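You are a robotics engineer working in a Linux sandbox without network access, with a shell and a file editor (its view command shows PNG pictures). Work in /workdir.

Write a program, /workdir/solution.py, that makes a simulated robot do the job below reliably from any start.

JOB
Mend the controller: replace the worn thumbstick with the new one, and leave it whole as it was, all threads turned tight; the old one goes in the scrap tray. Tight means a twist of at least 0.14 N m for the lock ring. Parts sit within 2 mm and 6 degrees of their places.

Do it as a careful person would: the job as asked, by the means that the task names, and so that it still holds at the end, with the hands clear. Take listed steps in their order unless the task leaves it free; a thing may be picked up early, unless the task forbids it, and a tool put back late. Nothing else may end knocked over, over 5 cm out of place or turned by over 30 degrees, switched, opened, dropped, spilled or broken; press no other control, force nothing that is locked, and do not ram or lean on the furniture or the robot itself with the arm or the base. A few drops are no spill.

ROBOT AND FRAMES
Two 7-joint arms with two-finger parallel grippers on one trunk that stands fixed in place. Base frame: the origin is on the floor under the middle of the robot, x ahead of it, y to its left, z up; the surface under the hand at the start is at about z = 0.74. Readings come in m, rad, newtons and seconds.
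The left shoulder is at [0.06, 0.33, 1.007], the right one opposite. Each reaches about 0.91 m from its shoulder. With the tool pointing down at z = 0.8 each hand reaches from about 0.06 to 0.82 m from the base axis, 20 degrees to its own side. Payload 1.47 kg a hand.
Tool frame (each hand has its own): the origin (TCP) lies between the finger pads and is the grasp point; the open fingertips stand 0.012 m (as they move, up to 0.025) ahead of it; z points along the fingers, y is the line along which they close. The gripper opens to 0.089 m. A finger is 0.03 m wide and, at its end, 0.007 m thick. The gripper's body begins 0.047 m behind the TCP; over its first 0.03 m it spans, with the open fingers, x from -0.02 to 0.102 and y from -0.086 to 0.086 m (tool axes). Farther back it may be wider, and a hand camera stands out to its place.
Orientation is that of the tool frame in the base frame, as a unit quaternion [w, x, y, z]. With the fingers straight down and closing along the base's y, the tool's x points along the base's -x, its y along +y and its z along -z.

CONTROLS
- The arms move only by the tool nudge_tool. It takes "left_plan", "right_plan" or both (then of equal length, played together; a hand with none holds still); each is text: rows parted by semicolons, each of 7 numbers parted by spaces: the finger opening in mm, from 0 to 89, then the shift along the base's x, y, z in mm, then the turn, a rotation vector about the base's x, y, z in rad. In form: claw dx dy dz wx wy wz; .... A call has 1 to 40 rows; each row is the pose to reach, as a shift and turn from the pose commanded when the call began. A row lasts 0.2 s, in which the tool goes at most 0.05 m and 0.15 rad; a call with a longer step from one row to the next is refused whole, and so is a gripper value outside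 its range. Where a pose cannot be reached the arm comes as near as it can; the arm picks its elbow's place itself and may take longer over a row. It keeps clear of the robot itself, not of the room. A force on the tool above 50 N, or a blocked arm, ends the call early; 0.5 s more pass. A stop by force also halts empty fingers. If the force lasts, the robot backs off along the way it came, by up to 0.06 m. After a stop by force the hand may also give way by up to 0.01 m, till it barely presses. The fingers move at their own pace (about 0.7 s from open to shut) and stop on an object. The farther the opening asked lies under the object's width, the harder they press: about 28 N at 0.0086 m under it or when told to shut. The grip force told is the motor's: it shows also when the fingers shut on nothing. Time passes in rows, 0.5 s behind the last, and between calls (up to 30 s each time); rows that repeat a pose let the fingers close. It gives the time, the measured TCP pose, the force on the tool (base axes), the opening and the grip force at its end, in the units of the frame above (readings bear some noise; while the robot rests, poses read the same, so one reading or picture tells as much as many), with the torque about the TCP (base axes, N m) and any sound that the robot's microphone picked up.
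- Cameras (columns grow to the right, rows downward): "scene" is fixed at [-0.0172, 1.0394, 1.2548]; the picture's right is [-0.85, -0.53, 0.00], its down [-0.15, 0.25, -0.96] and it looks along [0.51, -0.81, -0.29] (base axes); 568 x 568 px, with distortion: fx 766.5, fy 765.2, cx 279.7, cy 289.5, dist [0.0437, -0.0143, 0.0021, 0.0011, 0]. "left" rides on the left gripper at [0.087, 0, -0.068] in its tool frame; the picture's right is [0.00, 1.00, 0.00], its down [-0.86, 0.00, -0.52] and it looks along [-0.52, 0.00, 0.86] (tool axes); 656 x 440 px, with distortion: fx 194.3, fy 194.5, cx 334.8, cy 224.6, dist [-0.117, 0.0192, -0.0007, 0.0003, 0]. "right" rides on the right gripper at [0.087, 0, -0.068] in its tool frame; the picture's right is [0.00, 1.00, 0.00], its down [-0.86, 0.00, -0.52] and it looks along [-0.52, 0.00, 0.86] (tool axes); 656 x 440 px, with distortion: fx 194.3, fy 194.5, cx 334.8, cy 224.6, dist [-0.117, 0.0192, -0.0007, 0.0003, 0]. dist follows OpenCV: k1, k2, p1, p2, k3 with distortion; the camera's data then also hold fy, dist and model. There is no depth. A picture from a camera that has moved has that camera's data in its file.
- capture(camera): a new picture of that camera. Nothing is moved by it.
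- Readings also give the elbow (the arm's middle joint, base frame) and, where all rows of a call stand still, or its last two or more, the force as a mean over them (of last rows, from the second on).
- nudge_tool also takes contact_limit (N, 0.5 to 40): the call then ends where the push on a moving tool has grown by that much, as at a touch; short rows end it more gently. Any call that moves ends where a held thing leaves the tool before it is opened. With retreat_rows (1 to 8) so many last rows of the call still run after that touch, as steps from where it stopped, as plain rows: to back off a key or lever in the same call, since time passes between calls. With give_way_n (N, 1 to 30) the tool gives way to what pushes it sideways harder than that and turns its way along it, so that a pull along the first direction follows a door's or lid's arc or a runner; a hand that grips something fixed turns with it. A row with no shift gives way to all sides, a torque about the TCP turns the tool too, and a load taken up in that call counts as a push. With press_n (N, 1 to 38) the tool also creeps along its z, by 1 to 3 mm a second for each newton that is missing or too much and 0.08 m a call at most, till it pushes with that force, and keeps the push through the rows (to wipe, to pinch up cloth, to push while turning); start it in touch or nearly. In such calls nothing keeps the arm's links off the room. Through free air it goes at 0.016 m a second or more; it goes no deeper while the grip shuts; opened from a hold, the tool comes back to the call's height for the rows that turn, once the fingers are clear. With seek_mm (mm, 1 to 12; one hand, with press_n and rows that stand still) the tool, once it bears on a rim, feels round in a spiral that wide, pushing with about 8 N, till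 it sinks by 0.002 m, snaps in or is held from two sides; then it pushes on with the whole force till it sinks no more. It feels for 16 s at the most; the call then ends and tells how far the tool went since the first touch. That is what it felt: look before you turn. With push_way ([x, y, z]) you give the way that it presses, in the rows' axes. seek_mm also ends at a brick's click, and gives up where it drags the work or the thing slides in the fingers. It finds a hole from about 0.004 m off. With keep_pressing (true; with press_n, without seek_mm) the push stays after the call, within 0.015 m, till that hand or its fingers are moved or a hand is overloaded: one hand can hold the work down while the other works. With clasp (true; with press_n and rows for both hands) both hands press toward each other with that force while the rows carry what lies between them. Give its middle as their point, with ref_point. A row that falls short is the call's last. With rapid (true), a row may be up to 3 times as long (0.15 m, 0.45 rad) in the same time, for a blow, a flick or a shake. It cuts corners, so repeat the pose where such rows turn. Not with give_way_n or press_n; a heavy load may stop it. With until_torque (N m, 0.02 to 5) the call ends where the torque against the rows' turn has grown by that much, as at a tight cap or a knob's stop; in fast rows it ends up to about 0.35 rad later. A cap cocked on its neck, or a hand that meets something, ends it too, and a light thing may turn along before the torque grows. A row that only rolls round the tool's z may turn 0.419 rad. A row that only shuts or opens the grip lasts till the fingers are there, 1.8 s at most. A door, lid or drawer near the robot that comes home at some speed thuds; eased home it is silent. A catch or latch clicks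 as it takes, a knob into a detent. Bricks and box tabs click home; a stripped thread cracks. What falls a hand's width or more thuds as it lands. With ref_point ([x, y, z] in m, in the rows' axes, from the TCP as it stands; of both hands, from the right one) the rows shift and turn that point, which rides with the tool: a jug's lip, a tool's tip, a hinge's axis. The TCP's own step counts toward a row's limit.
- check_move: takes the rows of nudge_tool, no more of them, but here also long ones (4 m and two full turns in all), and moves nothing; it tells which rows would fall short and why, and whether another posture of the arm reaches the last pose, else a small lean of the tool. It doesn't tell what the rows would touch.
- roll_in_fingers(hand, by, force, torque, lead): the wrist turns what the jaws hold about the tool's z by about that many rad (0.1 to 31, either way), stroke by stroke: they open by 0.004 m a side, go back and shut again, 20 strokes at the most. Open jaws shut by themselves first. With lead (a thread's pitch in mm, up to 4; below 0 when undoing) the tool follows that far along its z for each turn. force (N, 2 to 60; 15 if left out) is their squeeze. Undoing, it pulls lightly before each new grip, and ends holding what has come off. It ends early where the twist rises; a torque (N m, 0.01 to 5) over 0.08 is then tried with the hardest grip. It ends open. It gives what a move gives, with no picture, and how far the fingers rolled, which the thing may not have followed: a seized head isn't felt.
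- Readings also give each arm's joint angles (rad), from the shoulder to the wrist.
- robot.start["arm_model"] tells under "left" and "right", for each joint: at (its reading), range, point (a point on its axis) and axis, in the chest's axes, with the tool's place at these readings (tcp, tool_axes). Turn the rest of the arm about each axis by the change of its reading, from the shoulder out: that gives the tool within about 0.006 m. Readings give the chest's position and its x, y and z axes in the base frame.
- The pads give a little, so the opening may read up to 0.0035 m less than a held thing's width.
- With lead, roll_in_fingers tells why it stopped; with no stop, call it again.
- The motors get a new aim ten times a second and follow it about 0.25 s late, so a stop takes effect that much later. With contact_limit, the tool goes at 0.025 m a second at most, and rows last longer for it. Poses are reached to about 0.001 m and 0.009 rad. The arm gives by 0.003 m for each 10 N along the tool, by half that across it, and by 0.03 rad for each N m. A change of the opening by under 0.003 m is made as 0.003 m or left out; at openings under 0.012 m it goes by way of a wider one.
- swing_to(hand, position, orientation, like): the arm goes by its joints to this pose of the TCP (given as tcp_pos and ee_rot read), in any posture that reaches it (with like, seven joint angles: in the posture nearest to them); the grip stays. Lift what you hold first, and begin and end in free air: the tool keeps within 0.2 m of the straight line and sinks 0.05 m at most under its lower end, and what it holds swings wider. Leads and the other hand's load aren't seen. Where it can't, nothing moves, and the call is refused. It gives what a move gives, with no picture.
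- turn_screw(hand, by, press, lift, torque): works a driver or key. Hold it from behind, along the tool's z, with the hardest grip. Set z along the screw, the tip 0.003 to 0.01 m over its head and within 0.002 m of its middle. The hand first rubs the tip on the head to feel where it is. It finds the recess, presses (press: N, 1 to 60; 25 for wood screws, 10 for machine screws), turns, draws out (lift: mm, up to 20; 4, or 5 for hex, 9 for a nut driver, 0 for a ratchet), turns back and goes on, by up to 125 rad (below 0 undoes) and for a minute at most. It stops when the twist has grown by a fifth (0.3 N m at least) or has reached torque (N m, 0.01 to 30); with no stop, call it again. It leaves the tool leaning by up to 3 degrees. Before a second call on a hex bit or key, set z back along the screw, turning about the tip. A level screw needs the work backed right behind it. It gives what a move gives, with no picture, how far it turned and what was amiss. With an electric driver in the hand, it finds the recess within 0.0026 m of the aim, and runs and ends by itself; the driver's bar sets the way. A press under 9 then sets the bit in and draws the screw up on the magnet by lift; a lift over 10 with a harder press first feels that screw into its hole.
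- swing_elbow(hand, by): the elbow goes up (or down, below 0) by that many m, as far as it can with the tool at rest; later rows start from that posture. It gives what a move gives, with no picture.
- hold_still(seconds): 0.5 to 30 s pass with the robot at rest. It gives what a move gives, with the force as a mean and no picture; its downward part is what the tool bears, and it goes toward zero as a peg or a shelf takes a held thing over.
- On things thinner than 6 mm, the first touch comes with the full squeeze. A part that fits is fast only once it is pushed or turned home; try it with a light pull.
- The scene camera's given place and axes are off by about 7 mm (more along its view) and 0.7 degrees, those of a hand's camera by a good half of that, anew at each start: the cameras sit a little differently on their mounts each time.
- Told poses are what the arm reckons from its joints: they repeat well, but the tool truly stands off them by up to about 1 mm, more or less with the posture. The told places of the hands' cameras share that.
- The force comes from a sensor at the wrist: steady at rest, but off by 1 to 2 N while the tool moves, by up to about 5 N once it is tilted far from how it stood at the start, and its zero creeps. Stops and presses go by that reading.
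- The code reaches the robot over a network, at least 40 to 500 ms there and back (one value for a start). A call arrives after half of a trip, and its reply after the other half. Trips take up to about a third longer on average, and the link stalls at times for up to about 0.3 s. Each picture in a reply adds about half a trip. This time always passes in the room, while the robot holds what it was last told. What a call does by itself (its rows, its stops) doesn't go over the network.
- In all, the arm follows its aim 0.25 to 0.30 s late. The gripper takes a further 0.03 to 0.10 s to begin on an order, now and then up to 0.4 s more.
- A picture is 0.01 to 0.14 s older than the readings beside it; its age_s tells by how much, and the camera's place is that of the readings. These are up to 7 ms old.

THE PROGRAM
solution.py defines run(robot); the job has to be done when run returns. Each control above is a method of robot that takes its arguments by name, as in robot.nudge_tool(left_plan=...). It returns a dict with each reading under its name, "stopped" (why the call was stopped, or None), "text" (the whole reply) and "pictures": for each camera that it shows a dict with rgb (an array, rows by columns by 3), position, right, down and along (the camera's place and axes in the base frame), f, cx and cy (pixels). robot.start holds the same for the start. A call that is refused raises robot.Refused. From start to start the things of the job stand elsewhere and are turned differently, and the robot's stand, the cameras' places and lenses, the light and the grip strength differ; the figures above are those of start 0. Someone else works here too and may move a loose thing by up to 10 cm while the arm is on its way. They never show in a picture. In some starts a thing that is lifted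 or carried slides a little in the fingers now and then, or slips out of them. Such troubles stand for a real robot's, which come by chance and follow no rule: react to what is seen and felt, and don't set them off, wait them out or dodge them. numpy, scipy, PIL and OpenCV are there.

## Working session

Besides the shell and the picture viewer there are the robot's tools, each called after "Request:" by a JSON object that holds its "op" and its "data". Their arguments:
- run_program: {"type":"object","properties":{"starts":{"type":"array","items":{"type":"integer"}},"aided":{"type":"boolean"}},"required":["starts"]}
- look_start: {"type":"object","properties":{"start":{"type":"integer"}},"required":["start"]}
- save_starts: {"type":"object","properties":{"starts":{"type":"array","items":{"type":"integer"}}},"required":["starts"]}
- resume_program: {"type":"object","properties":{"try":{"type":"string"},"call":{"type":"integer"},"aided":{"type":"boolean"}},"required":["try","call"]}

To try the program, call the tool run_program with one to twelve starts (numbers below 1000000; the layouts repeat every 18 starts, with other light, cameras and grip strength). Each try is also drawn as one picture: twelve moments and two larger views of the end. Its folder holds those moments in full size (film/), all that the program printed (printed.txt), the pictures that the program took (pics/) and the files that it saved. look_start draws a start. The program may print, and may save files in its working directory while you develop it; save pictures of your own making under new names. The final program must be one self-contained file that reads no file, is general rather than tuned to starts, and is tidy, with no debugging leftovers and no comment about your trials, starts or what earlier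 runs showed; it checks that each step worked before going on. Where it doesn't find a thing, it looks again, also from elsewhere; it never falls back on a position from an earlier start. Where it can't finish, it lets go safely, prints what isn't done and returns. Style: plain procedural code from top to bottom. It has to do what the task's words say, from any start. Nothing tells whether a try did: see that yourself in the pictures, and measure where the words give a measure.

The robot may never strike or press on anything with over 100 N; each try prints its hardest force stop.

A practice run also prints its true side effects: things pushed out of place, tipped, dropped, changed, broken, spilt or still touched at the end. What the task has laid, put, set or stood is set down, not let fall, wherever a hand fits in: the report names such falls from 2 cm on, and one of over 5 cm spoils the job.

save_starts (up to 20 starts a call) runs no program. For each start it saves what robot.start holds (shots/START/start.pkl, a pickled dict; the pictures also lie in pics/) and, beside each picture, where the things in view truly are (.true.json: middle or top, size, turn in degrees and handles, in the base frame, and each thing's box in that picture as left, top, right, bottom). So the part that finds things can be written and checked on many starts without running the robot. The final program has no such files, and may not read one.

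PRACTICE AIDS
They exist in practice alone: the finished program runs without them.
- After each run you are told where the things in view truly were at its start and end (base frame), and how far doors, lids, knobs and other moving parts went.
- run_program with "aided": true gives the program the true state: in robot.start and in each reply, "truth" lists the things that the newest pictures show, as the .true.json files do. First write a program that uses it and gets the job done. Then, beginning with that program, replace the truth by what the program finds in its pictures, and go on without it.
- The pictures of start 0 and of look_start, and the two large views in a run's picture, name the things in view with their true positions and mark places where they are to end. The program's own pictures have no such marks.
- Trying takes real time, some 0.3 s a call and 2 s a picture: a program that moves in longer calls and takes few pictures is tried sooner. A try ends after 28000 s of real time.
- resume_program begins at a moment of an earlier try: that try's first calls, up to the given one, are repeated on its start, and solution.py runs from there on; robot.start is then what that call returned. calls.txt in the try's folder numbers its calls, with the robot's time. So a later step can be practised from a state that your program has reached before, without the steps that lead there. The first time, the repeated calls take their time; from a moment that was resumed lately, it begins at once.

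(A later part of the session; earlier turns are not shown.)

```bash
cd /workdir && cat src/d_motion.py src/e_table.py
```

```text
# ---------------------------------------------------------------- the arm

SHOULDER = np.array([0.06, 0.33, 1.007])
RIGHT_ARM_RAISED = [0.15, 0.05, 0, 1.45, 0, 1.64, -2.6]
LEFT_ARM_PLAIN = [0, 0.2, 0, 1.9, 0, 1.7, 0]
state = {}


def act(control, **arguments):
    reply = getattr(state['robot'], control)(**arguments)
    if 'left_tcp_pos' in reply:
        state['reading'] = reply
    return reply


def tool():
    w, x, y, z = state['reading']['left_ee_rot']
    return frame(state['reading']['left_tcp_pos'], Rotation.from_quat([x, y, z, w]).as_rotvec())


def finger_gap():
    return state['reading']['left_finger_gap']


def look():
    picture = act('capture', camera='left')['pictures']['left']
    return make_view(picture, tool(), finger_gap(), state['camera_correction'], state['colour_gain'])


def hand_pose(position, yaw, tilt=0.0):
    """Fingers down with the camera on the side of this heading, then tilted to point that way."""
    return frame(position, (0, 0, yaw)) @ frame(turn=(0, -tilt, 0)) @ np.diag([1.0, -1, -1, 1])


def bearing(position):
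    return np.arctan2(position[1] - SHOULDER[1], position[0] - SHOULDER[0])


def reachable(pose):
    """Whether the wrist, which lies behind and beside the tool, is within the arm's length."""
    back = apply(pose, (0, 0, -0.247)) - SHOULDER
    along = back @ pose[:3, 2]
    across = np.linalg.norm(back - along * pose[:3, 2])
    return 0.2 < np.hypot(along, across - 0.076) < 0.638 and abs(wrapped(heading(pose) - bearing(pose[:3, 3]))) < 3


def move(goal, step=0.04, turn_step=0.14, **options):
    """Moves the tool in a straight line and lets it come to rest; tells whether something stopped it."""
    shift, turn = difference(tool(), goal)
    count = min(int(max(np.linalg.norm(shift) / step, np.linalg.norm(turn) / turn_step)) + 1, 37)
    shares = np.minimum(np.arange(1, count + 4) / count, 1)
    rows = [[state['opening'] / MM, *share * shift / MM, *share * turn] for share in shares]
    reply = act('nudge_tool', left_plan='; '.join(' '.join(f'{n:.4f}' for n in row) for row in rows), **options)
    if state['held'] and finger_gap() < state['opening'] + 2 * MM:
        print(f"The {state['held']} slipped out of the fingers.")
        state['places'][state['held']] = tool() @ state['in_hand']
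        state['held'] = None
    return bool(reply['stopped'])


def settle(goal):
    """Works off what is left of the way to a pose; tells whether the tool is there."""
    for tolerance in np.linspace(0.4, 0.9, 6) * MM:
        shift, turn = difference(tool(), goal)
        if np.linalg.norm(shift * [1, 1, 0.6]) < tolerance and np.linalg.norm(turn) < 0.012:
            break
        move(nudged(tool(), 0.7 * shift, 0.7 * turn) if np.linalg.norm(shift) < 2 * MM else goal, contact_limit=8)
    return np.linalg.norm(difference(tool(), goal)[0]) < 1.5 * MM


def lower(goal, force=4):
    """Goes slowly to a pose; tells whether it touched something on the way."""
    return move(goal, step=2 * MM, contact_limit=force)


def set_fingers(opening):
    state['opening'] = float(np.clip(opening, 0, 0.089))
    act('nudge_tool', left_plan=f"{state['opening'] / MM:.1f} 0 0 0 0 0 0")


def raised(pose, by):
    return nudged(pose, (0, 0, by))


def above_everything(pose):
    """The pose lifted until the fingers and what they hold would pass over the controller."""
    hanging = max(np.linalg.norm(state['in_hand'][:3, 3]) if state['held'] else 0, 0.03)
    return raised(pose, max(state['table'] + CONTROLLER_TOP + 0.008 + hanging - pose[2, 3], 0))


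def rise():
    goal = above_everything(tool())
    if goal[2, 3] > tool()[2, 3] + 2 * MM:
        move(goal, step=0.007)


def open_wide():
    """Lifts the hand clear and takes the fingers out of the camera's way."""
    rise()
    set_fingers(0.089)


def swing(hand, pose, like):
    x, y, z, w = Rotation.from_matrix(pose[:3, :3]).as_quat()
    act('swing_to', hand=hand, position=pose[:3, 3].tolist(), orientation=[w, x, y, z], like=like)


def twisted():
    """Whether the shoulder, the upper arm or the forearm has wound itself nearly to its end."""
    return np.abs(state['reading']['left_joint angles'][0:5:2]).max() > 2.5


def untwist():
    """Swings the arm back to its plain posture, high over the table."""
    height = state['table'] + 0.25
    move(raised(tool(), height - tool()[2, 3]), step=0.02)
    swing('left', hand_pose((SHOULDER[0] + 0.48, SHOULDER[1], height), 0), LEFT_ARM_PLAIN)


def cross_to(goal):
    """Goes to a pose through free air, turning the wrist the way that its range allows."""
    here = tool()
    wound = state['reading']['left_joint angles'][6]
    wound += wrapped(heading(here) - bearing(here[:3, 3]) - wound)
    turn = wrapped(heading(goal) - bearing(goal[:3, 3])) - wound
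    while abs(turn) > 2:
        move(nudged(tool(), turn=(0, 0, 1.6 * np.sign(turn))))
        turn -= 1.6 * np.sign(turn)
    move(goal, step=0.02 if state['held'] else 0.04)


def travel(goal):
    """Goes up, across and down to a pose."""
    rise()
    high = above_everything(goal)
    cross_to(high)
    if twisted():
        untwist()
        cross_to(high)
    if high[2, 3] > goal[2, 3] + MM:
        move(goal, step=0.01, contact_limit=6)


def look_down(position, height=0.115):
    """A picture from straight above a place, with the hand leaning out of the light."""
    yaw = bearing(position)
    for back, tilt in (0.06, 0.3), (0.06, 0.5), (0.1, 0.6), (0.15, 0.7):
        goal = hand_pose((position[0] - back * np.cos(yaw), position[1] - back * np.sin(yaw), state['table'] + height),
                         yaw, tilt)
        if reachable(goal):
            break
    travel(goal)
    return look()


def raise_right_arm():
    """Takes the right arm up and out of the left one's way."""
    model = state['reading']['arm_model']['right']
    pose = frame(state['reading']['chest position'])
    for at, point, axis, angle in zip(model['at'], model['point'], model['axis'], RIGHT_ARM_RAISED):
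        pose = pose @ frame(point, np.multiply(axis, angle - at)) @ frame(np.negative(point))
    now = frame(model['tcp'], Rotation.from_matrix(np.transpose(model['tool_axes'])).as_rotvec())
    swing('right', pose @ now, RIGHT_ARM_RAISED)


# ---------------------------------------------------------------- what stands on the table

CELL = 2.5 * MM
GRID = np.stack(np.meshgrid(np.arange(0.15, 1.05, CELL), np.arange(-0.5, 0.7, CELL), [0], indexing='ij'), -1)[:, :, 0]
STATIONS = [(0.56, 0.3), (0.6, 0.08), (0.6, -0.1), (0.42, 0.1), (0.68, 0.22), (0.5, -0.2), (0.5, 0.48)]


def cells(points):
    """The rows and columns of the table's grid under these points."""
    index = np.round((points[..., :2] - GRID[0, 0, :2]) / CELL).astype(int)
    return tuple(np.moveaxis(np.clip(index, 0, np.subtract(GRID.shape[:2], 1)), -1, 0))


def from_above(view, values, height):
    """Per-pixel values laid out on the table's grid at this height; nan where it is not seen."""
    points = GRID + [0, 0, state['table'] + height]
    seen = in_sight(view, points.reshape(-1, 3)).reshape(GRID.shape[:2])
    return np.where(seen, sample(values.astype(np.float32), pixels(view, points)), np.nan)


def disc(radius):
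    return cv2.getStructuringElement(cv2.MORPH_ELLIPSE, (2 * round(radius / CELL) + 1,) * 2)


def patches(mask, least_area):
    """The grid points of each large enough patch of a mask, with narrow breaks bridged; largest first."""
    count, labels = cv2.connectedComponents(cv2.morphologyEx(mask.astype(np.uint8), cv2.MORPH_CLOSE, disc(0.012)))
    found = [GRID[labels == label] for label in range(1, count)]
    return sorted((points for points in found if len(points) * CELL ** 2 > least_area), key=len, reverse=True)


def seat_of(name):
    return state['controller'] @ frame(np.multiply(PARTS[name]['seat'], MM))


def solids(without=None):
    """The corner points of each solid piece of the things whose places are known."""
    ring = rim(1, 0, count=12)[:, :3]
    things = [(CRADLE, state['controller']), (TRAY, state['tray'])]
    things += [(PARTS[name]['shape'], seat_of(name)) for name in state['seated']]
    things += [(PARTS[name]['shape'], pose) for name, pose in state['places'].items()
               if name not in (without, state['held'])]
    for model, pose in things:
        for box in model['boxes']:
            yield apply(pose, np.stack(np.meshgrid(*box.reshape(3, 2)), -1).reshape(-1, 3))
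        for x, y, _, radius, *levels in model['tubes']:
            yield apply(pose, np.vstack([ring * radius + [x, y, z] for z in levels]))


def filled(size, corners):
    mask = np.zeros(size, np.uint8)
    cv2.fillConvexPoly(mask, cv2.convexHull(np.round(corners).astype(np.int32)), 1)
    return mask


def heights(without=None):
    """How high things stand over each cell of the table's grid."""
    result = state['surroundings'].copy()
    for corners in solids(without):
        footprint = filled(result.shape, np.stack(cells(corners)[::-1], 1))
        result = np.maximum(result, footprint * np.float32(corners[:, 2].max() - state['table']))
    return result


def map_surroundings(views):
    """Takes all that is neither bare table nor a known thing as a steep slope, such as the leaflet is."""
    greenest = np.fmax.reduce([from_above(view, cv2.blur(tint(view['image'], GREEN), (3, 3)), 0) for view in views])
    bare = cv2.morphologyEx((greenest > 0.07).astype(np.uint8), cv2.MORPH_OPEN, disc(0.012))
    known = cv2.dilate((heights() > 0).astype(np.uint8), disc(0.015))
    unknown = np.ones_like(bare)
    unknown[cells(patches(bare | known, 0)[0])] = 0
    unknown = cv2.morphologyEx(unknown, cv2.MORPH_OPEN, disc(0.02))
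    state['surroundings'] = np.minimum(2 * CELL * cv2.distanceTransform(unknown, cv2.DIST_L2, 5), 0.3)


def find_controller(views):
    """The blue patch that looks like the controller, at one place, in two views at least."""
    sightings = []
    for view in views:
        for points in patches(from_above(view, tint(view['image'], BLUE), 6 * MM) > 0.12, 0.002)[:5]:
            middle = (points.min(0) + points.max(0)) / 2 + [0, 0, state['table']]
            long_axis = np.linalg.svd(points - points.mean(0), full_matrices=False)[2][0]
            yaws = np.arctan2(long_axis[1], long_axis[0]) + np.add.outer([0, np.pi], np.arange(-0.24, 0.25, 0.06))
            _, pose = best(best_shift(view, CONTROLLER, frame(middle, (0, 0, yaw)) @ frame((0.037, 0, 0)),
                                      square(0.021, 0.0015)) for yaw in yaws.ravel())
            pose, quality, _ = fit([view], CONTROLLER, pose, (0.01, 0.01, 0, 0, 0, 0.05))
            if quality > 0.4:
                sightings.append((quality, pose))
    for _, pose in ranked(sightings):
        if sum(np.linalg.norm(pose[:3, 3] - other[:3, 3]) < 0.02 for _, other in sightings) >= 2:
            return pose
    return None


def find_tray(view):
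    """The pose of the red patch that has the tray's size, if the view shows it whole."""
    for points in patches(from_above(view, tint(view['image'], RED), 0.024) > 0.45, 0.004):
        (x, y), sides, degrees = cv2.minAreaRect((points[:, :2] / MM).astype(np.float32))
        if 100 < max(sides) < 130 and 76 < min(sides) < 105:
            return frame((x * MM, y * MM, state['table']), (0, 0, np.radians(degrees + 90 * (sides[0] < sides[1]))))
    return None


def tray_still_there():
    """Looks for the tray, from here and then from elsewhere, and notes where it stands now."""
    last = state['tray']
    tray = find_tray(look())
    for station in [last[:2, 3]] + STATIONS:
        if tray is None:
            tray = find_tray(look_down(station, 0.2))
    if tray is None:
        raise RuntimeError('the scrap tray was not found')
    state['tray'] = tray
    return np.linalg.norm(tray[:3, 3] - last[:3, 3]) < 0.015


def unexplained(view, name):
    """A map of the sharp edges in a view that belong neither to other known things nor to what the hand holds."""
    edges = np.linalg.norm(edge_field(view), axis=2)
    held = [points_of(name, view['tool'] @ state['in_hand'])] if state['held'] else []
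    for corners in [*solids(name), *held]:
        edges[cv2.dilate(filled(edges.shape, pixels(view, corners)), np.ones((11, 11))) > 0] = 0
    edges = np.nan_to_num(from_above(view, cv2.blur(np.maximum(edges - 0.3, 0), (3, 3)), 8 * MM))
    return edges * (cv2.dilate(state['surroundings'], disc(0.008)) == 0)


def points_of(name, pose):
    return apply(pose, PARTS[name]['shape']['edges'][:, :3])


def middle_of(name, pose):
    """The point of the grid's plane that lies under a part's middle."""
    return points_of(name, pose).mean(0) * [1, 1, 0]


def lean(pose):
    return np.arccos(np.clip(pose[2, 2], -1, 1))


def attitudes(name, angle):
    """A part at one lean and all headings, with its middle over the origin and its lowest point level with that."""
    period = 2 * np.pi if np.sin(angle) > 0.01 else 2 * np.pi / (PARTS[name]['sides'] or 24)
    poses = [frame(turn=(0, 0, yaw)) @ frame(turn=(0, angle, 0)) for yaw in np.arange(0, period - 0.1, np.pi / 12)]
    corners = [(points_of(name, pose).min(0), points_of(name, pose).max(0)) for pose in poses]
    return [nudged(pose, [*-(low + high)[:2] / 2, -low[2]]) for pose, (low, high) in zip(poses, corners)]


def model_at(name, pose):
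    """A part's shape; without its markings where it does not stand, as they may then lie any way round."""
    model = PARTS[name]['shape']
    return model if lean(pose) < 1 else model.get('plain', model)


def plausible(view, name, pose, obstacles):
    """Whether a part at this pose is in sight, has its colour there, and does not reach into other things."""
    outside, inside = points_of(name, pose), apply(pose, core(PARTS[name]['shape']))
    coloured = colour_share(view, inside[None], PARTS[name]['colour'])[0]
    buried = max(np.mean(points[:, 2] - state['table'] < obstacles[cells(points)] - 4 * MM)
                 for points in (outside, inside))
    return in_sight(view, outside).mean() > 0.8 and coloured > 0.6 and buried < 0.35


def guesses_near(view, name, place, ways, obstacles):
    """The three likeliest poses, with their scores, of a part that lies in one of these ways near a place."""
    shifts, colour = square(0.018, 0.0012), PARTS[name]['colour']
    scored = ranked(best_shift(view, model_at(name, way), nudged(way, place), shifts, colour) for way in ways)
    return [(score, pose) for score, pose in scored[:20] if score > 0.12 and plausible(view, name, pose, obstacles)][:3]


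def fit_resting(views, name, pose):
    """Fits a part that rests on something level: it may only shift and turn on that."""
    turns = PARTS[name]['sides'] or np.sin(lean(pose)) > 0.1
    return fit(views, model_at(name, pose), pose, (0.01, 0.01, 0, 0, 0, 0.2 * bool(turns)))[:2]


def spot_part(view, name, least_quality=0.42):
    """The pose of a part that rests on the table or on something flat, or None if the view does not show it."""
    obstacles = heights(name)
    radius = np.linalg.norm(PARTS[name]['shape']['edges'][:, :2], axis=1).max()
    clutter = cv2.GaussianBlur(unexplained(view, name).astype(np.float32), (0, 0), 0.8 * radius / CELL)
    peaks = (clutter == cv2.dilate(clutter, disc(0.015))) & (clutter > 0.003)
    middles = list(GRID[peaks][np.argsort(-clutter[peaks])[:30]])
    if name in state['places']:
        middles.insert(0, middle_of(name, state['places'][name]))
    found = [(least_quality, None)]
    for middle in middles:
        floor = obstacles[cells(middle)]
        place = middle + [0, 0, state['table'] + floor * (floor < CRADLE_FLOOR)]
        for angle in PARTS[name]['rests']:
            for _, guess in guesses_near(view, name, place, attitudes(name, angle), obstacles):
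                pose, quality = fit_resting([view], name, guess)
                found.append((quality - 0.06 * (angle > 0), pose))
        if best(found)[0] > 0.55:
            break
    return best(found)[1]


def search_around(name):
    """Looks from three sides for a part that may lie askew on other things near its last place.

    Returns the pose, or None, and the view from straight above.
    """
    model, obstacles, last = PARTS[name]['shape'], heights(name), state['places'][name][:3, 3] * [1, 1, 0]
    sideways = frame(turn=(0, 0, bearing(last)))[:3, 1]
    views = [look_down(last + offset * sideways, 0.125) for offset in (0.07, -0.07, 0)]
    leans = np.arange(6 if PARTS[name].get('reversible') else 11) * np.pi / 10
    ways = [way for angle in leans for way in attitudes(name, angle)]
    tops, guesses = cv2.dilate(obstacles, disc(0.03)), []
    for middle in last + square(0.072, 0.036):
        for level in np.arange(0, min(tops[cells(middle)], CONTROLLER_TOP) + MM, 0.011):
            guesses += guesses_near(views[2], name, middle + [0, 0, state['table'] + level], ways, obstacles)
    found = [(0.36, None)]
    for _, pose in ranked(guesses)[:40]:
        depths = np.outer(np.arange(-0.08, 0.08, 0.005), pose[:3, 3] - views[2]['camera'][:3, 3])
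        _, pose = best(best_shift(view, model, pose, depths) for view in views[:2])
        pose, _, _ = fit(views, model, pose, (0.01,) * 3 + (0.2,) * 3)
        _, pose = best(best_shift(views[2], model, pose @ frame(turn=(0, 0, spin)), square(0, MM))
                       for spin in np.arange(24) * np.pi / 12)
        pose, quality, _ = fit(views, model, pose, (0.01,) * 3 + (0.2,) * 3)
        if plausible(views[2], name, pose, obstacles):
            found.append((quality, pose))
    return best(found)[1], views[2]


def scan_table(name, height):
    """Looks for a part from one station after another; returns its pose, or None, and a close view of it.

    It has to show at one place from two points, which a picture of it on the leaflet does not.
    """
    for x, y in STATIONS:
        first = spot_part(look_down((x, y), height), name, 0.33)
        second = None if first is None else spot_part(look_down((x, y + 0.06), height), name, 0.33)
        if second is not None and np.linalg.norm(middle_of(name, first) - middle_of(name, second)) < 0.012:
            view = look_down(second[:2, 3])
            pose = spot_part(view, name)
            if pose is not None:
                return pose, view
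    return None, None


def locate(name, askew=False):
    """Finds a loose part, looking first where it was last known; returns a close view of it."""
    pose = None
    open_wide()
    if name in state['places'] and not askew:
        view = look_down(state['places'][name][:2, 3])
        pose = spot_part(view, name)
    if pose is None and not askew:
        pose, view = scan_table(name, 0.2)
    if pose is None and name in state['places']:
        pose, view = search_around(name)
    if pose is None:
        pose, view = scan_table(name, 0.12)
    if pose is None:
        raise RuntimeError(f'the {name} was not found')
    state['places'][name] = pose
    return view


def free_spot(name, taken=()):
    """A bare place beside the controller's head, well within reach, with room for the hand around it."""
    room = CELL * cv2.distanceTransform((heights(name) == 0).astype(np.uint8), cv2.DIST_L2, 5)
    for spot in taken:
        room = np.minimum(room, np.linalg.norm((GRID - spot)[..., :2], axis=2))
    reach = np.linalg.norm((GRID - SHOULDER)[..., :2], axis=2)
    ahead, aside, _ = np.moveaxis(apply(np.linalg.inv(state['controller']), GRID), -1, 0)
    way = np.hypot(ahead, aside)
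    cost = way + 10 * np.maximum(0.085 - room, 0) + 10 * np.maximum(np.abs(reach - 0.5) - 0.1, 0) + (way < 0.14)
    cost += np.maximum(-ahead - np.abs(aside), 0)
    return GRID.reshape(-1, 3)[np.argmin(cost)] + [0, 0, state['table']]


def clutter_at(view, spot):
    near = np.linalg.norm((GRID - spot)[..., :2], axis=2) < 0.04
    return unexplained(view, state['held'])[near].mean()


# ---------------------------------------------------------------- getting to know the place

def balance_colours():
    """Sets the camera's colours so that the table, which fills most of the view ahead, always looks the same."""
    view = look_down(STATIONS[1], 0.22)
    height, width = view['image'].shape[:2]
    middle = view['image'][height // 4:height * 3 // 4, width // 8:width * 7 // 8]
    state['colour_gain'] = TABLE_COLOUR / np.median(middle, (0, 1))


def survey():
    """Finds the controller and the tray roughly; returns the views that were taken."""
    views = []
    for station in STATIONS:
        views.append(look_down(station, 0.22))
        if len(views) >= 3:
            controller = find_controller(views)
            trays = [tray for tray in map(find_tray, views) if tray is not None]
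            if controller is not None and trays:
                state['controller'], state['tray'] = controller, trays[-1]
                return views
    raise RuntimeError('the controller or the scrap tray was not found')


def feel_table(spot):
    """Touches a bare place lightly with the fingertips, to learn the table's height."""
    set_fingers(0.02)
    start = hand_pose(spot + [0, 0, tip_ahead(0.02) + 0.02], heading(state['controller']))
    travel(start)
    if not lower(raised(start, -0.04), 3):
        raise RuntimeError('the table was not felt')
    state['table'] = state['controller'][2, 3] = state['tray'][2, 3] = tool()[2, 3] - tip_ahead(0.02)


def calibrate():
    """Looks at the controller from several sides, and works out both its pose and how the camera really sits."""
    rough = state['controller']
    open_wide()
    views, sightings = [], []
    for yaw, back, height in [(0, 60, 190), (1.6, 0, 120), (0, 0, 120), (0, 70, 120),
                              (-1.6, 70, 120), (-1.6, 0, 110), (-1.4, 30, 140)]:
        travel(rough @ frame(turn=(0, 0, yaw)) @ hand_pose((-back * MM, 0, height * MM), 0))
        view = look()
        _, pose = best_shift(view, CONTROLLER, rough, square(0.02, MM))
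        pose, quality, _ = fit([view], CONTROLLER, pose, (0.01, 0.01, 0.01, 0, 0, 0.05))
        if quality > 0.35:
            views.append(view)
            sightings.append(pixels(view, apply(pose, CONTROLLER['edges'][::20, :3])))
    if len(views) < 5:
        return False

    def misses(by):
        points = apply(nudged(rough, (by[0], by[1], 0), (0, 0, by[2])), CONTROLLER['edges'][::20, :3])
        return np.ravel([pixels(dict(view, camera=view['camera'] @ frame(by[3:6], by[6:])), points) - seen
                         for view, seen in zip(views, sightings)])

    by = least_squares(misses, np.zeros(9), loss='soft_l1', x_scale=MM).x
    first = frame(by[3:6], by[6:])
    pose, quality, second = fit([dict(view, camera=view['camera'] @ first) for view in views], CONTROLLER,
                                nudged(rough, (by[0], by[1], 0), (0, 0, by[2])), (0.01, 0.01, 0, 0, 0, 0.02),
                                camera_slack=(0.01,) * 3 + (0.02,) * 3, reaches=(2, 1.5, 1.2, 1.2))
    state['controller'] = pose
    state['camera_correction'] = state['camera_correction'] @ first @ second
    return quality > 0.45


def get_bearings():
    """Finds the controller, the tray and the new thumbstick, and measures the table and the camera."""
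    raise_right_arm()
    balance_colours()
    views = survey()
    map_surroundings(views)
    name = 'new thumbstick'
    sightings = [(view, spot_part(view, name)) for view in views]
    fits = [fit_resting([view], name, pose)[::-1] for view, pose in sightings if pose is not None]
    if fits:
        state['places'][name] = best(fits)[1]
    locate(name)
    feel_table(free_spot(None))
    if not (calibrate() or calibrate()):
        raise RuntimeError('the controller could not be measured')
```

```bash
cd /workdir && cat src/f_job.py src/z_dev.py; cat build.sh
```

```text
# ---------------------------------------------------------------- picking up and setting down

TRIES = 8
LEAST_TILT, MOST_TILT = -0.5, 1.05
WRIST = square(0.05, 0.005)[:, [2, 0, 1]] + [-0.125, 0, -0.247]


def fingertips(pose, width):
    side = width / 2 + 0.013
    return apply(pose, [(x, y, tip_ahead(width)) for x in (-0.015, 0.015) for y in (-side, side)])


def grasp_pose(name, pose, grip, yaw, tilt=0.0, roll=0.0):
    """The tool's pose for one of a part's grips, with the fingertips kept off what the part rests on."""
    width, height, forward = np.multiply(grip, MM)
    grasp = hand_pose(apply(pose, (0, 0, height)), yaw, tilt) @ frame(turn=(roll, 0, 0))
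    grasp = grasp @ frame((forward, 0, 4 * MM - tip_ahead(width)))
    return raised(grasp, max(points_of(name, pose)[:, 2].min() + MM - fingertips(grasp, width)[:, 2].min(), 0))


def hand_points(width):
    """Points over the faces of the hand and its camera, with the fingers open round something this wide."""
    boxes = np.vstack([hand_boxes(width + 0.012), MM * np.array([20, 105, -22, 22, -110, -47])])
    boxes[[0, 3], 5] = tip_ahead(width)
    return np.vstack([np.stack(np.meshgrid(np.linspace(x0, x1, int((x1 - x0) / 0.005) + 2),
                                           np.linspace(y0, y1, int((y1 - y0) / 0.005) + 2),
                                           np.linspace(z0, z1, 5)), -1).reshape(-1, 3)
                      for x0, x1, y0, y1, z0, z1 in boxes])


def headroom(points, obstacles):
    """How far the nearest of these points stays above the things on the table."""
    below = obstacles[cells(points)]
    return np.min((points[:, 2] - state['table'] - below)[below > 0], initial=1)


def level_tilt(in_hand):
    """The tilt of the hand at which a part held like this stands upright."""
    return np.arctan2(in_hand[0, 2], -in_hand[2, 2])


def best_rest(name, in_hand):
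    """The least lean at which a part held like this can be set down, the hand's tilt for that, and what is lacking."""
    upright = level_tilt(in_hand)
    for angle, leeway in PARTS[name]['rests'].items():
        wanted = upright - np.sign(upright) * angle
        if LEAST_TILT - leeway < wanted < MOST_TILT + leeway:
            break
    tilt = np.clip(wanted, LEAST_TILT, MOST_TILT)
    return angle, tilt, abs(wanted - tilt)


def on_flats(name, grip):
    return PARTS[name]['sides'] == 4 and grip[0] == PARTS[name]['grips'][0][0]


def bites(name, in_hand, width):
    """Whether the finger pads would meet a part held like this where it has that width."""
    x, y, z = points_of(name, in_hand).T
    between = y[(np.abs(x) < 0.014) & (z < tip_ahead(width) - 2 * MM)]
    return min(between.max(initial=0), -between.min(initial=0)) > width / 2 - 1.5 * MM


def plan_grasp(name, failed):
    """The reachable grasp that keeps clear of other things and, if it can be, also fits into the controller.

    Returns the tool's pose, the grip, and whether the part can go into the controller like that.
    """
    part, pose = PARTS[name], state['places'][name]
    obstacles = cv2.dilate(heights(name), disc(0.005))
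    upright, lying = lean(pose) < 0.1, np.sin(lean(pose)) > 0.9
    facing = heading(pose) if np.sin(lean(pose)) < 0.1 else np.arctan2(pose[1, 2], pose[0, 2])
    wanted = facing if part['sides'] == 1 else heading(state['controller'])
    grips = part['grips']
    if lying:
        grips = [(grips[0][0], height, 0) for height in (17, 10, 3)] + grips[1:]
    tilts = [0, 0.2, 0.4, 0.6, 0.8] + ([] if upright else [-0.25, LEAST_TILT])
    rolls = [0, -0.2, 0.2, -0.4, 0.4] if lying else [0]
    options = []
    for rank, grip in enumerate(grips):
        points = hand_points(grip[0] * MM)
        yaws = facing + np.arange(0, 24, 6 if on_flats(name, grip) else 1) * np.pi / 12
        for yaw, tilt, roll in itertools.product(yaws, tilts, rolls):
            grasp = grasp_pose(name, pose, grip, yaw, tilt, roll)
            in_hand = np.linalg.inv(grasp) @ pose
            skew, turn = abs(in_hand[1, 2]), abs(wrapped(yaw - wanted))
            if skew < 0.35 and reachable(grasp) and reachable(raised(grasp, 0.08)):
                room = headroom(apply(grasp, points), obstacles)
                direct = upright and rank == 0 and tilt == 0 and (part['sides'] != 1 or turn < 1.7)
                rest, _, lacking = best_rest(name, in_hand)
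                cost = (not direct) + rest + 1.3 * lacking + abs(tilt) + 3 * (skew + abs(roll)) + 0.1 * turn
                cost += 0.2 * rank + 0.7 * (upright and on_flats(name, grip) and not direct)
                cost += 200 * max(0.006 - room, 0) + 5 * (room < 0) + 5 * (not bites(name, in_hand, grip[0] * MM))
                cost += sum(np.abs(grasp - other).max() < 0.3 for other in failed)
                options.append((-cost, grasp, grip, direct))
    if not options:
        raise RuntimeError(f'the {name} is out of reach')
    return best(options)[1:]


def shut_on(name, pose, grip, exact=True):
    """Shuts the fingers on a part at this pose; tells whether they hold something of its width."""
    width = grip[0] * MM
    set_fingers(width - 0.012)
    less, more = (2, 1.5) if exact else (4, 7)
    if not -less * MM < finger_gap() - width < more * MM:
        set_fingers(width + 0.012)
        return False
    held = np.linalg.inv(tool()) @ pose
    level = hand_pose((0, 0, 0), 0, level_tilt(held))
    spin = heading(level @ held) if PARTS[name]['sides'] and not on_flats(name, grip) else 0
    state['in_hand'] = nudged(np.linalg.inv(level) @ frame(turn=(0, 0, spin)), held[:3, 3] * [1, 0, 1])
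    state['held'], state['width'] = name, finger_gap()
    state['seated'].discard(name)
    return True


def let_go():
    if state['held']:
        state['places'][state['held']] = tool() @ state['in_hand']
        state['held'] = None
        set_fingers(finger_gap() + 0.012)


def still_there(view, name):
    pose, quality = fit_resting([view], name, state['places'][name])
    return quality > 0.28 and np.linalg.norm(difference(state['places'][name], pose)[0]) < 2 * MM


def pick_up(name):
    """Picks a loose part up; tells whether it is held the way that it goes into the controller."""
    failed = []
    for attempt in range(TRIES):
        far_view = locate(name, askew=attempt % 3 == 2)
        seen = state['places'][name]
        grasp, grip, direct = plan_grasp(name, failed)
        hover = raised(grasp, points_of(name, seen)[:, 2].max() + 0.011 - fingertips(grasp, grip[0] * MM)[:, 2].min())
        set_fingers((grip[0] + 12) * MM)
        travel(hover)
        arrived = settle(hover)
        near_view = look()
        if not still_there(near_view, name):
            failed += [grasp] * (attempt > 1)
            continue
        pose = state['places'][name] = fit_resting([far_view, near_view], name, seen)[0]
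        grasp = pose @ np.linalg.inv(seen) @ grasp
        if arrived and not lower(grasp):
            settle(grasp)
        if np.linalg.norm(difference(tool(), grasp)[0]) < (3 if direct else 8) * MM and still_there(look(), name):
            if shut_on(name, pose, grip, exact=direct):
                rise()
                return direct and bool(state['held'])
        failed.append(grasp)
    raise RuntimeError(f'the {name} could not be picked up')


def check_hold(view):
    """Measures how the held part lies in the fingers; tells whether that is about as it was picked."""
    part, picked = PARTS[state['held']], state['in_hand']
    view = dict(view, camera=np.linalg.inv(view['tool']) @ view['camera'], tool=np.eye(4))
    _, pose = best_shift(view, part['shape'], picked, np.outer(np.arange(-2, 8, 0.25), (0, 0, MM)))
    pose, quality, _ = fit([view], part['shape'], pose, (0, 0.3 * MM, 3 * MM, 0, 0, 0.01 * (part['sides'] == 1)))
    middle, shifts = frame((0, 0, part['grips'][0][1] * MM)), square(0.008, 0.0005)[:, [0, 2, 1]]
    pivoted = [nudged(picked @ middle, turn=(0, pitch, 0)) @ np.linalg.inv(middle) for pitch in np.arange(-6, 7) / 10]
    _, slid = best(best_shift(view, part['shape'], guess, shifts) for guess in pivoted)
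    slid, slid_quality, _ = fit([view], part['shape'], slid, (3 * MM, 0.3 * MM, 3 * MM, 0.05, 0.1, 0.1))
    if slid_quality > max(quality + 0.2, 0.45):
        pose, quality = slid, slid_quality
    if quality > 0.4:
        state['in_hand'] = pose
    shift, turn = difference(picked, pose)
    return quality > 0.4 and np.linalg.norm(shift) < 3 * MM and np.linalg.norm(turn) < 0.08


def holding_at(spot, yaw, tilt):
    """The tool's pose that brings the held part down on a spot."""
    pose = hand_pose((0, 0, 0), yaw, tilt)
    points = points_of(state['held'], pose @ state['in_hand'])
    lowest = min(points[:, 2].min(), fingertips(pose, state['width'])[:, 2].min())
    return nudged(pose, spot - [*points[:, :2].mean(0), lowest])


def touch_down(goal):
    """Lowers the held part till it rests and lets go; tells whether it did so at about the expected height."""
    travel(raised(goal, 0.012))
    if state['held'] and lower(raised(goal, -0.012), 3) and state['held'] and tool()[2, 3] < goal[2, 3] + 0.006:
        let_go()
        return True
    return False


def way_to_set_down(spot):
    """The heading and tilt of the hand for a spot; a part that has to stay lying is not left pointing at the robot."""
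    angle, tilt, _ = best_rest(state['held'], state['in_hand'])
    if angle > 0 and level_tilt(state['in_hand']) < 0:
        return bearing(spot) - 1.8, tilt
    return bearing(spot) if tilt > 0.5 else heading(state['controller']), tilt


def has_room(pose):
    """Whether the hand, and the wrist behind it, stay clear of other things at this pose."""
    obstacles = heights()
    return min(headroom(apply(pose, hand_points(state['width'])), obstacles),
               headroom(apply(pose, WRIST), obstacles - state['surroundings'])) > 0.008


def set_aside():
    """Sets the held part down on a bare place of the table; tells whether it got there."""
    name, taken = state['held'], []
    while state['held'] and len(taken) < 3 * TRIES:
        spot = free_spot(name, taken)
        taken.append(spot)
        yaw, tilt = way_to_set_down(spot)
        goal = holding_at(spot, yaw, tilt)
        if not (reachable(goal) and has_room(goal)):
            continue
        travel(raised(holding_at(spot, yaw, 0), 0.085))
        if state['held']:
            view = look()
            check_hold(view)
            goal = holding_at(spot, yaw, best_rest(name, state['in_hand'])[1])
            if clutter_at(view, spot) < 0.005 + 0.001 * len(taken) and has_room(goal) and touch_down(goal):
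                rise()
                return True
    return False


def lay_in_tray():
    """Sets the held part down in the scrap tray; tells whether it got there."""
    for _ in range(TRIES):
        spot = state['tray'][:3, 3] + [0, 0, TRAY_FLOOR]
        yaw = bearing(spot)
        spot -= [0.008 * np.cos(yaw), 0.008 * np.sin(yaw), 0]
        goals = [holding_at(spot, yaw, tilt) for tilt in np.arange(0, 0.9, 0.05)]
        goal = next((goal for goal in goals if reachable(goal)), goals[-1])
        travel(raised(goal, 0.085))
        if state['held'] and tray_still_there() and state['held'] and touch_down(goal):
            move(tool() @ frame((0, 0, -0.04)), step=0.01)
            travel(raised(goal, 0.085))
            return tray_still_there()
        if not state['held']:
            break
    return False


def lies_in_tray(name):
    locate(name)
    points = apply(np.linalg.inv(state['tray']), points_of(name, state['places'][name]))
    return bool((np.abs(points[:, :2]) < TRAY['boxes'][0, [1, 3]]).all())


# ---------------------------------------------------------------- working on the controller

def sits_at(name, pose, felt):
    """Whether pictures from two sides show the part at this pose; they may be fainter if it was felt to go there."""
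    part, views = PARTS[name], []
    open_wide()
    for yaw in 0, np.pi / 2:
        travel(state['controller'] @ hand_pose((0.004, 0, 0.115), yaw))
        views.append(look())
    found, quality, _ = fit(views, part['shape'], pose, (MM, MM, 5 * MM, 0.02, 0.02, 0.03 * bool(part['sides'])))
    shift, turn = difference(pose, found)
    clear = quality > part['shows'] * (0.85 if felt else 1)
    return clear and np.linalg.norm(shift) < 1.8 * MM and np.linalg.norm(turn) < 0.06


def is_seated(name):
    """Whether a part sits in its seat; one that left the hand over the controller is looked at."""
    if name not in state['seated']:
        way = difference(seat_of(name), state['places'][name])[0]
        if np.linalg.norm(way[:2]) < 0.04 and sits_at(name, seat_of(name), felt=np.linalg.norm(way) < 4 * MM):
            state['seated'].add(name)
            del state['places'][name]
    return name in state['seated']


def reach_into_controller(name, pose):
    """Puts the open fingers round a part that sits in the controller."""
    grip = PARTS[name]['grips'][0]
    grasp = grasp_pose(name, pose, grip, heading(state['controller']))
    hover = raised(grasp, state['table'] + CONTROLLER_TOP + 0.028 - grasp[2, 3])
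    rise()
    set_fingers((grip[0] + 12) * MM)
    travel(hover)
    settle(hover)
    return not lower(grasp) and settle(grasp)


def unscrew_ring():
    """Turns the lock ring till it comes off its thread; returns its pose then, or None."""
    if reach_into_controller('lock ring', raised(seat_of('lock ring'), -THREAD_LENGTH)):
        for _ in range(3):
            reply = act('roll_in_fingers', hand='left', by=-18, lead=-THREAD_PITCH_MM, force=20)
            state['opening'] = finger_gap()
            if 'come off' in (reply['stopped'] or ''):
                return tool() @ frame((0, 0, tip_ahead(finger_gap()) + 2 * MM), (np.pi, 0, 0))
    return None


def take_out(name):
    """Lifts a part out of its seat."""
    if name == 'lock ring':
        pose = unscrew_ring()
    else:
        pose = seat_of(name) if reach_into_controller(name, seat_of(name)) else None
    if pose is None or not shut_on(name, pose, PARTS[name]['grips'][0]):
        set_fingers((PARTS[name]['grips'][0][0] + 12) * MM)
    rise()


def insert():
    """Brings the held part down into its seat and lets go, unless it sits askew in the fingers or won't go in."""
    part, seat = PARTS[state['held']], seat_of(state['held'])
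    travel(above_everything(seat @ np.linalg.inv(state['in_hand'])))
    if not state['held'] or not check_hold(look()):
        return
    goal = hand_pose((0, 0, 0), heading(seat @ np.linalg.inv(state['in_hand'])))
    goal = nudged(goal, seat[:3, 3] - apply(goal, state['in_hand'][:3, 3]))
    entry = raised(goal, part['entry'] * MM)
    settle(above_everything(goal))
    if state['held'] and not lower(entry) and state['held']:
        settle(entry)
    for force in 5, 9:
        if state['held'] and tool()[2, 3] > goal[2, 3] + 1.5 * MM:
            lower(raised(goal, -2 * MM), force)
    if state['held'] and tool()[2, 3] > goal[2, 3] + 1.5 * MM:
        move(tool(), press_n=8, seek_mm=3)
    if tool()[2, 3] < goal[2, 3] + 3 * MM:
        let_go()
    rise()


def ring_is_tight():
    """Grips the ring afresh and tries it further, very slowly; tells whether it withstands the testing twist."""
    width = PARTS['lock ring']['grips'][0][0] * MM
    set_fingers(width - 0.012)
    tight = any(move(nudged(tool(), turn=(0, 0, -0.07)), turn_step=0.002, until_torque=TESTING_TORQUE)
                for _ in range(6))
    set_fingers(width + 0.012)
    return tight


def tighten_ring():
    """Screws the seated ring down; tells whether it is tight and lies level at the end of its thread."""
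    if reach_into_controller('lock ring', seat_of('lock ring')):
        for _ in range(3):
            reply = act('roll_in_fingers', hand='left', by=18, lead=THREAD_PITCH_MM, force=20, torque=TIGHTENING_TORQUE)
            state['opening'] = finger_gap()
            if reply['stopped'] and ring_is_tight():
                return sits_at('lock ring', raised(seat_of('lock ring'), -THREAD_LENGTH), felt=True)
    return False


# ---------------------------------------------------------------- the job

def get_hold_of(name):
    if is_seated(name):
        take_out(name)
    else:
        pick_up(name)
    return bool(state['held'])


def take_off(name):
    """Takes a part out of the controller and sets it down on the table."""
    for _ in range(TRIES):
        if (state['held'] or get_hold_of(name)) and set_aside():
            return
    raise RuntimeError(f'the {name} could not be taken off')


def scrap(name):
    """Takes a part out of the controller and lays it in the tray."""
    for _ in range(TRIES):
        if (state['held'] or get_hold_of(name)) and lay_in_tray():
            return
        if not state['held'] and not is_seated(name) and lies_in_tray(name):
            return
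    raise RuntimeError(f'the {name} could not be laid in the tray')


def put_in(name):
    """Puts a loose part into its seat in the controller."""
    for _ in range(TRIES):
        if not state['held'] and pick_up(name):
            insert()
        if state['held']:
            set_aside()
        if not state['held'] and is_seated(name):
            return
    raise RuntimeError(f'the {name} could not be seated')


def screw_on(name):
    """Puts the ring on and turns it tight; one that runs on badly is taken off and put on again."""
    for _ in range(3):
        put_in(name)
        if tighten_ring():
            return
        take_off(name)
    raise RuntimeError(f'the {name} could not be turned tight')


def stand_clear():
    """Sets down whatever is still held, and lifts the hand away."""
    if state['held'] and not set_aside() and state['held']:
        lower(raised(tool(), state['table'] - tool()[2, 3]))
        let_go()
    rise()
    move(raised(tool(), 0.1))


def run(robot):
    state.update(robot=robot, reading=robot.start, opening=0.089, held=None, in_hand=np.eye(4), width=0, places={},
                 seated={'lock ring', 'face plate', 'dust collar', 'worn thumbstick'}, table=0.74,
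                 camera_correction=np.eye(4), colour_gain=np.ones(3), surroundings=np.zeros(GRID.shape[:2], np.float32))
    steps = [(take_off, 'lock ring'), (take_off, 'face plate'), (take_off, 'dust collar'), (scrap, 'worn thumbstick'),
             (put_in, 'new thumbstick'), (put_in, 'dust collar'), (put_in, 'face plate'), (screw_on, 'lock ring')]
    try:
        get_bearings()
        while steps:
            step, name = steps[0]
            step(name)
            steps.pop(0)
        print('The controller is mended, and the worn thumbstick is in the scrap tray.')
    except Exception as problem:
        undone = ', '.join(f"{step.__name__.replace('_', ' ')} the {name}" for step, name in steps)
        print(f'Stopped: {problem}. Not done: {undone}.')
    stand_clear()


# ================= practice-only logging =================
import builtins as _b, pickle as _pk, time as _time, traceback as _tb
_LOG = open('log.txt', 'w'); _D = {'n': 0, 'depth': 0, 'last': {}, 'rel': None, 'relname': None, 'views': [], 'notes': [], 'stack': []}
np.set_printoptions(precision=2, suppress=True, linewidth=200)
def _log(*a): _b.print('  ' * _D['depth'] + ' '.join(map(str, a)), file=_LOG, flush=True)
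def print(*a): _log('PRINT', *a); _b.print('#%d' % _D['n'], *a)
def _fmt(x):
    if isinstance(x, np.ndarray) and x.shape == (4, 4): return '<%s yaw %.1f up %.1f>' % (np.round(x[:3, 3] * 1000, 1), np.degrees(heading(x)), np.degrees(np.arccos(np.clip(x[2, 2], -1, 1))))
    if isinstance(x, dict): return 'view#%s' % x.get('n') if 'image' in x else '{}'
    if isinstance(x, (list, tuple)): return '(' + ', '.join(map(_fmt, x)) + ')'
    if isinstance(x, float): return '%.4g' % x
    if isinstance(x, np.ndarray): return str(np.round(x * 1000, 1)) if x.size < 7 else 'arr'
    return str(x)
def _watch(r):
    for t in r.get('truth') or []:
        if 'centre' not in t: continue
        n = t['name']; o = _D['last'].get(n); _D['last'][n] = t
        if n == state.get('held'):
            rel = apply(np.linalg.inv(tool()), t['centre']) * 1000
            if _D['relname'] == n and np.linalg.norm(rel - _D['rel']) > 2.2: _log('!!SLIDE #%d' % _D['n'], n, _D['rel'], rel, t['centre'], t['yaw'], t['tilt'], finger_gap())
            _D['rel'], _D['relname'] = rel, n
        elif o and np.linalg.norm(np.subtract(o['centre'], t['centre'])) > 0.008 and _D['relname'] != n: _log('!!MOVED #%d' % _D['n'], n, o['centre'], o['yaw'], '->', t['centre'], t['yaw'], t['tilt'], 'tcp', state['reading']['left_tcp_pos'])
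    if not state.get('held') and _D['relname']:
        t = _D['last'][_D['relname']]; _log('released', t['name'], t['centre'], t['yaw'], t['tilt']); _D['relname'] = None
_act = act
def act(control, **kw):
    r = _act(control, **kw); _D['n'] += 1
    if control != 'capture':
        extra = [k for k in r if k.startswith(('left hand', 'fingers', 'sound', 'seek', 'stroke'))] 
        _log('#%d t=%.1f %s' % (_D['n'], r['clock'], control[:5]), _fmt(tool()), 'F', r['left_wrist_force'], 'Tz', r['left_ft_torque'][2], 'gap', r['left_finger_gap'], r['left_grasp_force'], 'q', np.round(r['left_joint angles'], 1), (r['stopped'] or '')[:90].replace('(left hand): the force on the tool changed by as much as was asked; the', 'touch'), [(k, r[k]) for k in extra] or '', {k: v for k, v in kw.items() if k != 'left_plan'} if control == 'nudge_tool' and len(kw) > 1 else '')
        if 'seek_mm' in kw or 'until_torque' in kw: _log([l for l in r['text'].split('\n') if not l.startswith(('left_', 'right_', 'chest', 'clock'))])
    _watch(r)
    return r
_look = look
def look():
    v = _look(); v['n'] = _D['n']
    _D['views'].append({'n': _D['n'], 'lens': {k: x for k, x in v['lens'].items() if k != 'rgb'}, 'camera': v['camera'], 'tool': v['tool'], 'gap': v['gap'], 'truth': dict(_D['last']),
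        'state': _pk.loads(_pk.dumps({k: x for k, x in state.items() if k not in ('robot', 'reading', 'surroundings')}))})
    return v
def _wrap(name, truth=False):
    f = globals()[name]
    def g(*a, **k):
        _log('>', name, _fmt(a)); _D['depth'] += 1; _D['stack'].append(name); t = _time.time()
        try: r = f(*a, **k)
        finally: _D['depth'] -= 1; _D['stack'].pop()
        T = _D['last'].get(next((x for x in a if isinstance(x, str)), state.get('held')))
        _log('<', name, _fmt(r), '%.1fs' % (_time.time() - t), 'T %s %s %s' % (T['centre'], T['yaw'], T['tilt']) if T else '', _fmt(state['in_hand']) if name in ('check_hold', 'shut_on') else '')
        return r
    g.__name__ = name; globals()[name] = g
for _n in _WRAP.split():
    if _n in globals(): _wrap(_n)
_fit = fit
def fit(views, model, pose, *a, **k):
    r = _fit(views, model, pose, *a, **k); d, w = difference(pose, r[0])
    if r[1] > 0.35 or _D['depth'] < 9 and 'spot_part' not in _D['stack']: _log('fit', _fmt(views), _fmt(r[0]), 'q=%.2f' % r[1], d * 1000, np.degrees(w), _fmt(r[2]) if 'camera_slack' in k else '')
    return r
_run = run
def run(robot):
    try: _run(robot)
    except Exception: _log(_tb.format_exc()); _b.print(_tb.format_exc())
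    _pk.dump({'views': _D['views'], 'surroundings': state['surroundings']}, open('views.pkl', 'wb'))
    for t in _D['last'].values(): _log('END', t['name'], t['centre'], t['yaw'], t['tilt'])
    _LOG.close()
#!/bin/bash
# build.sh [dev [extra.py]]
cd /workdir
cat src/[a-f]_*.py > final.py
if [ "$1" = dev ]; then
  (cat final.py; [ -n "$2" ] && cat $2; echo "_WRAP='survey find_controller find_tray spot_part search_around scan_table untwist locate free_spot clutter_at feel_table calibrate plan_grasp shut_on still_there pick_up check_hold touch_down set_aside lay_in_tray lies_in_tray sits_at reach_into_controller take_out insert put_in scrap take_off tray_still_there unscrew_ring ring_is_tight tighten_ring'"; cat src/z_dev.py) > solution.py
else cp final.py solution.py; fi
python -c "import ast;ast.parse(open('solution.py').read())" && wc -l solution.py
```

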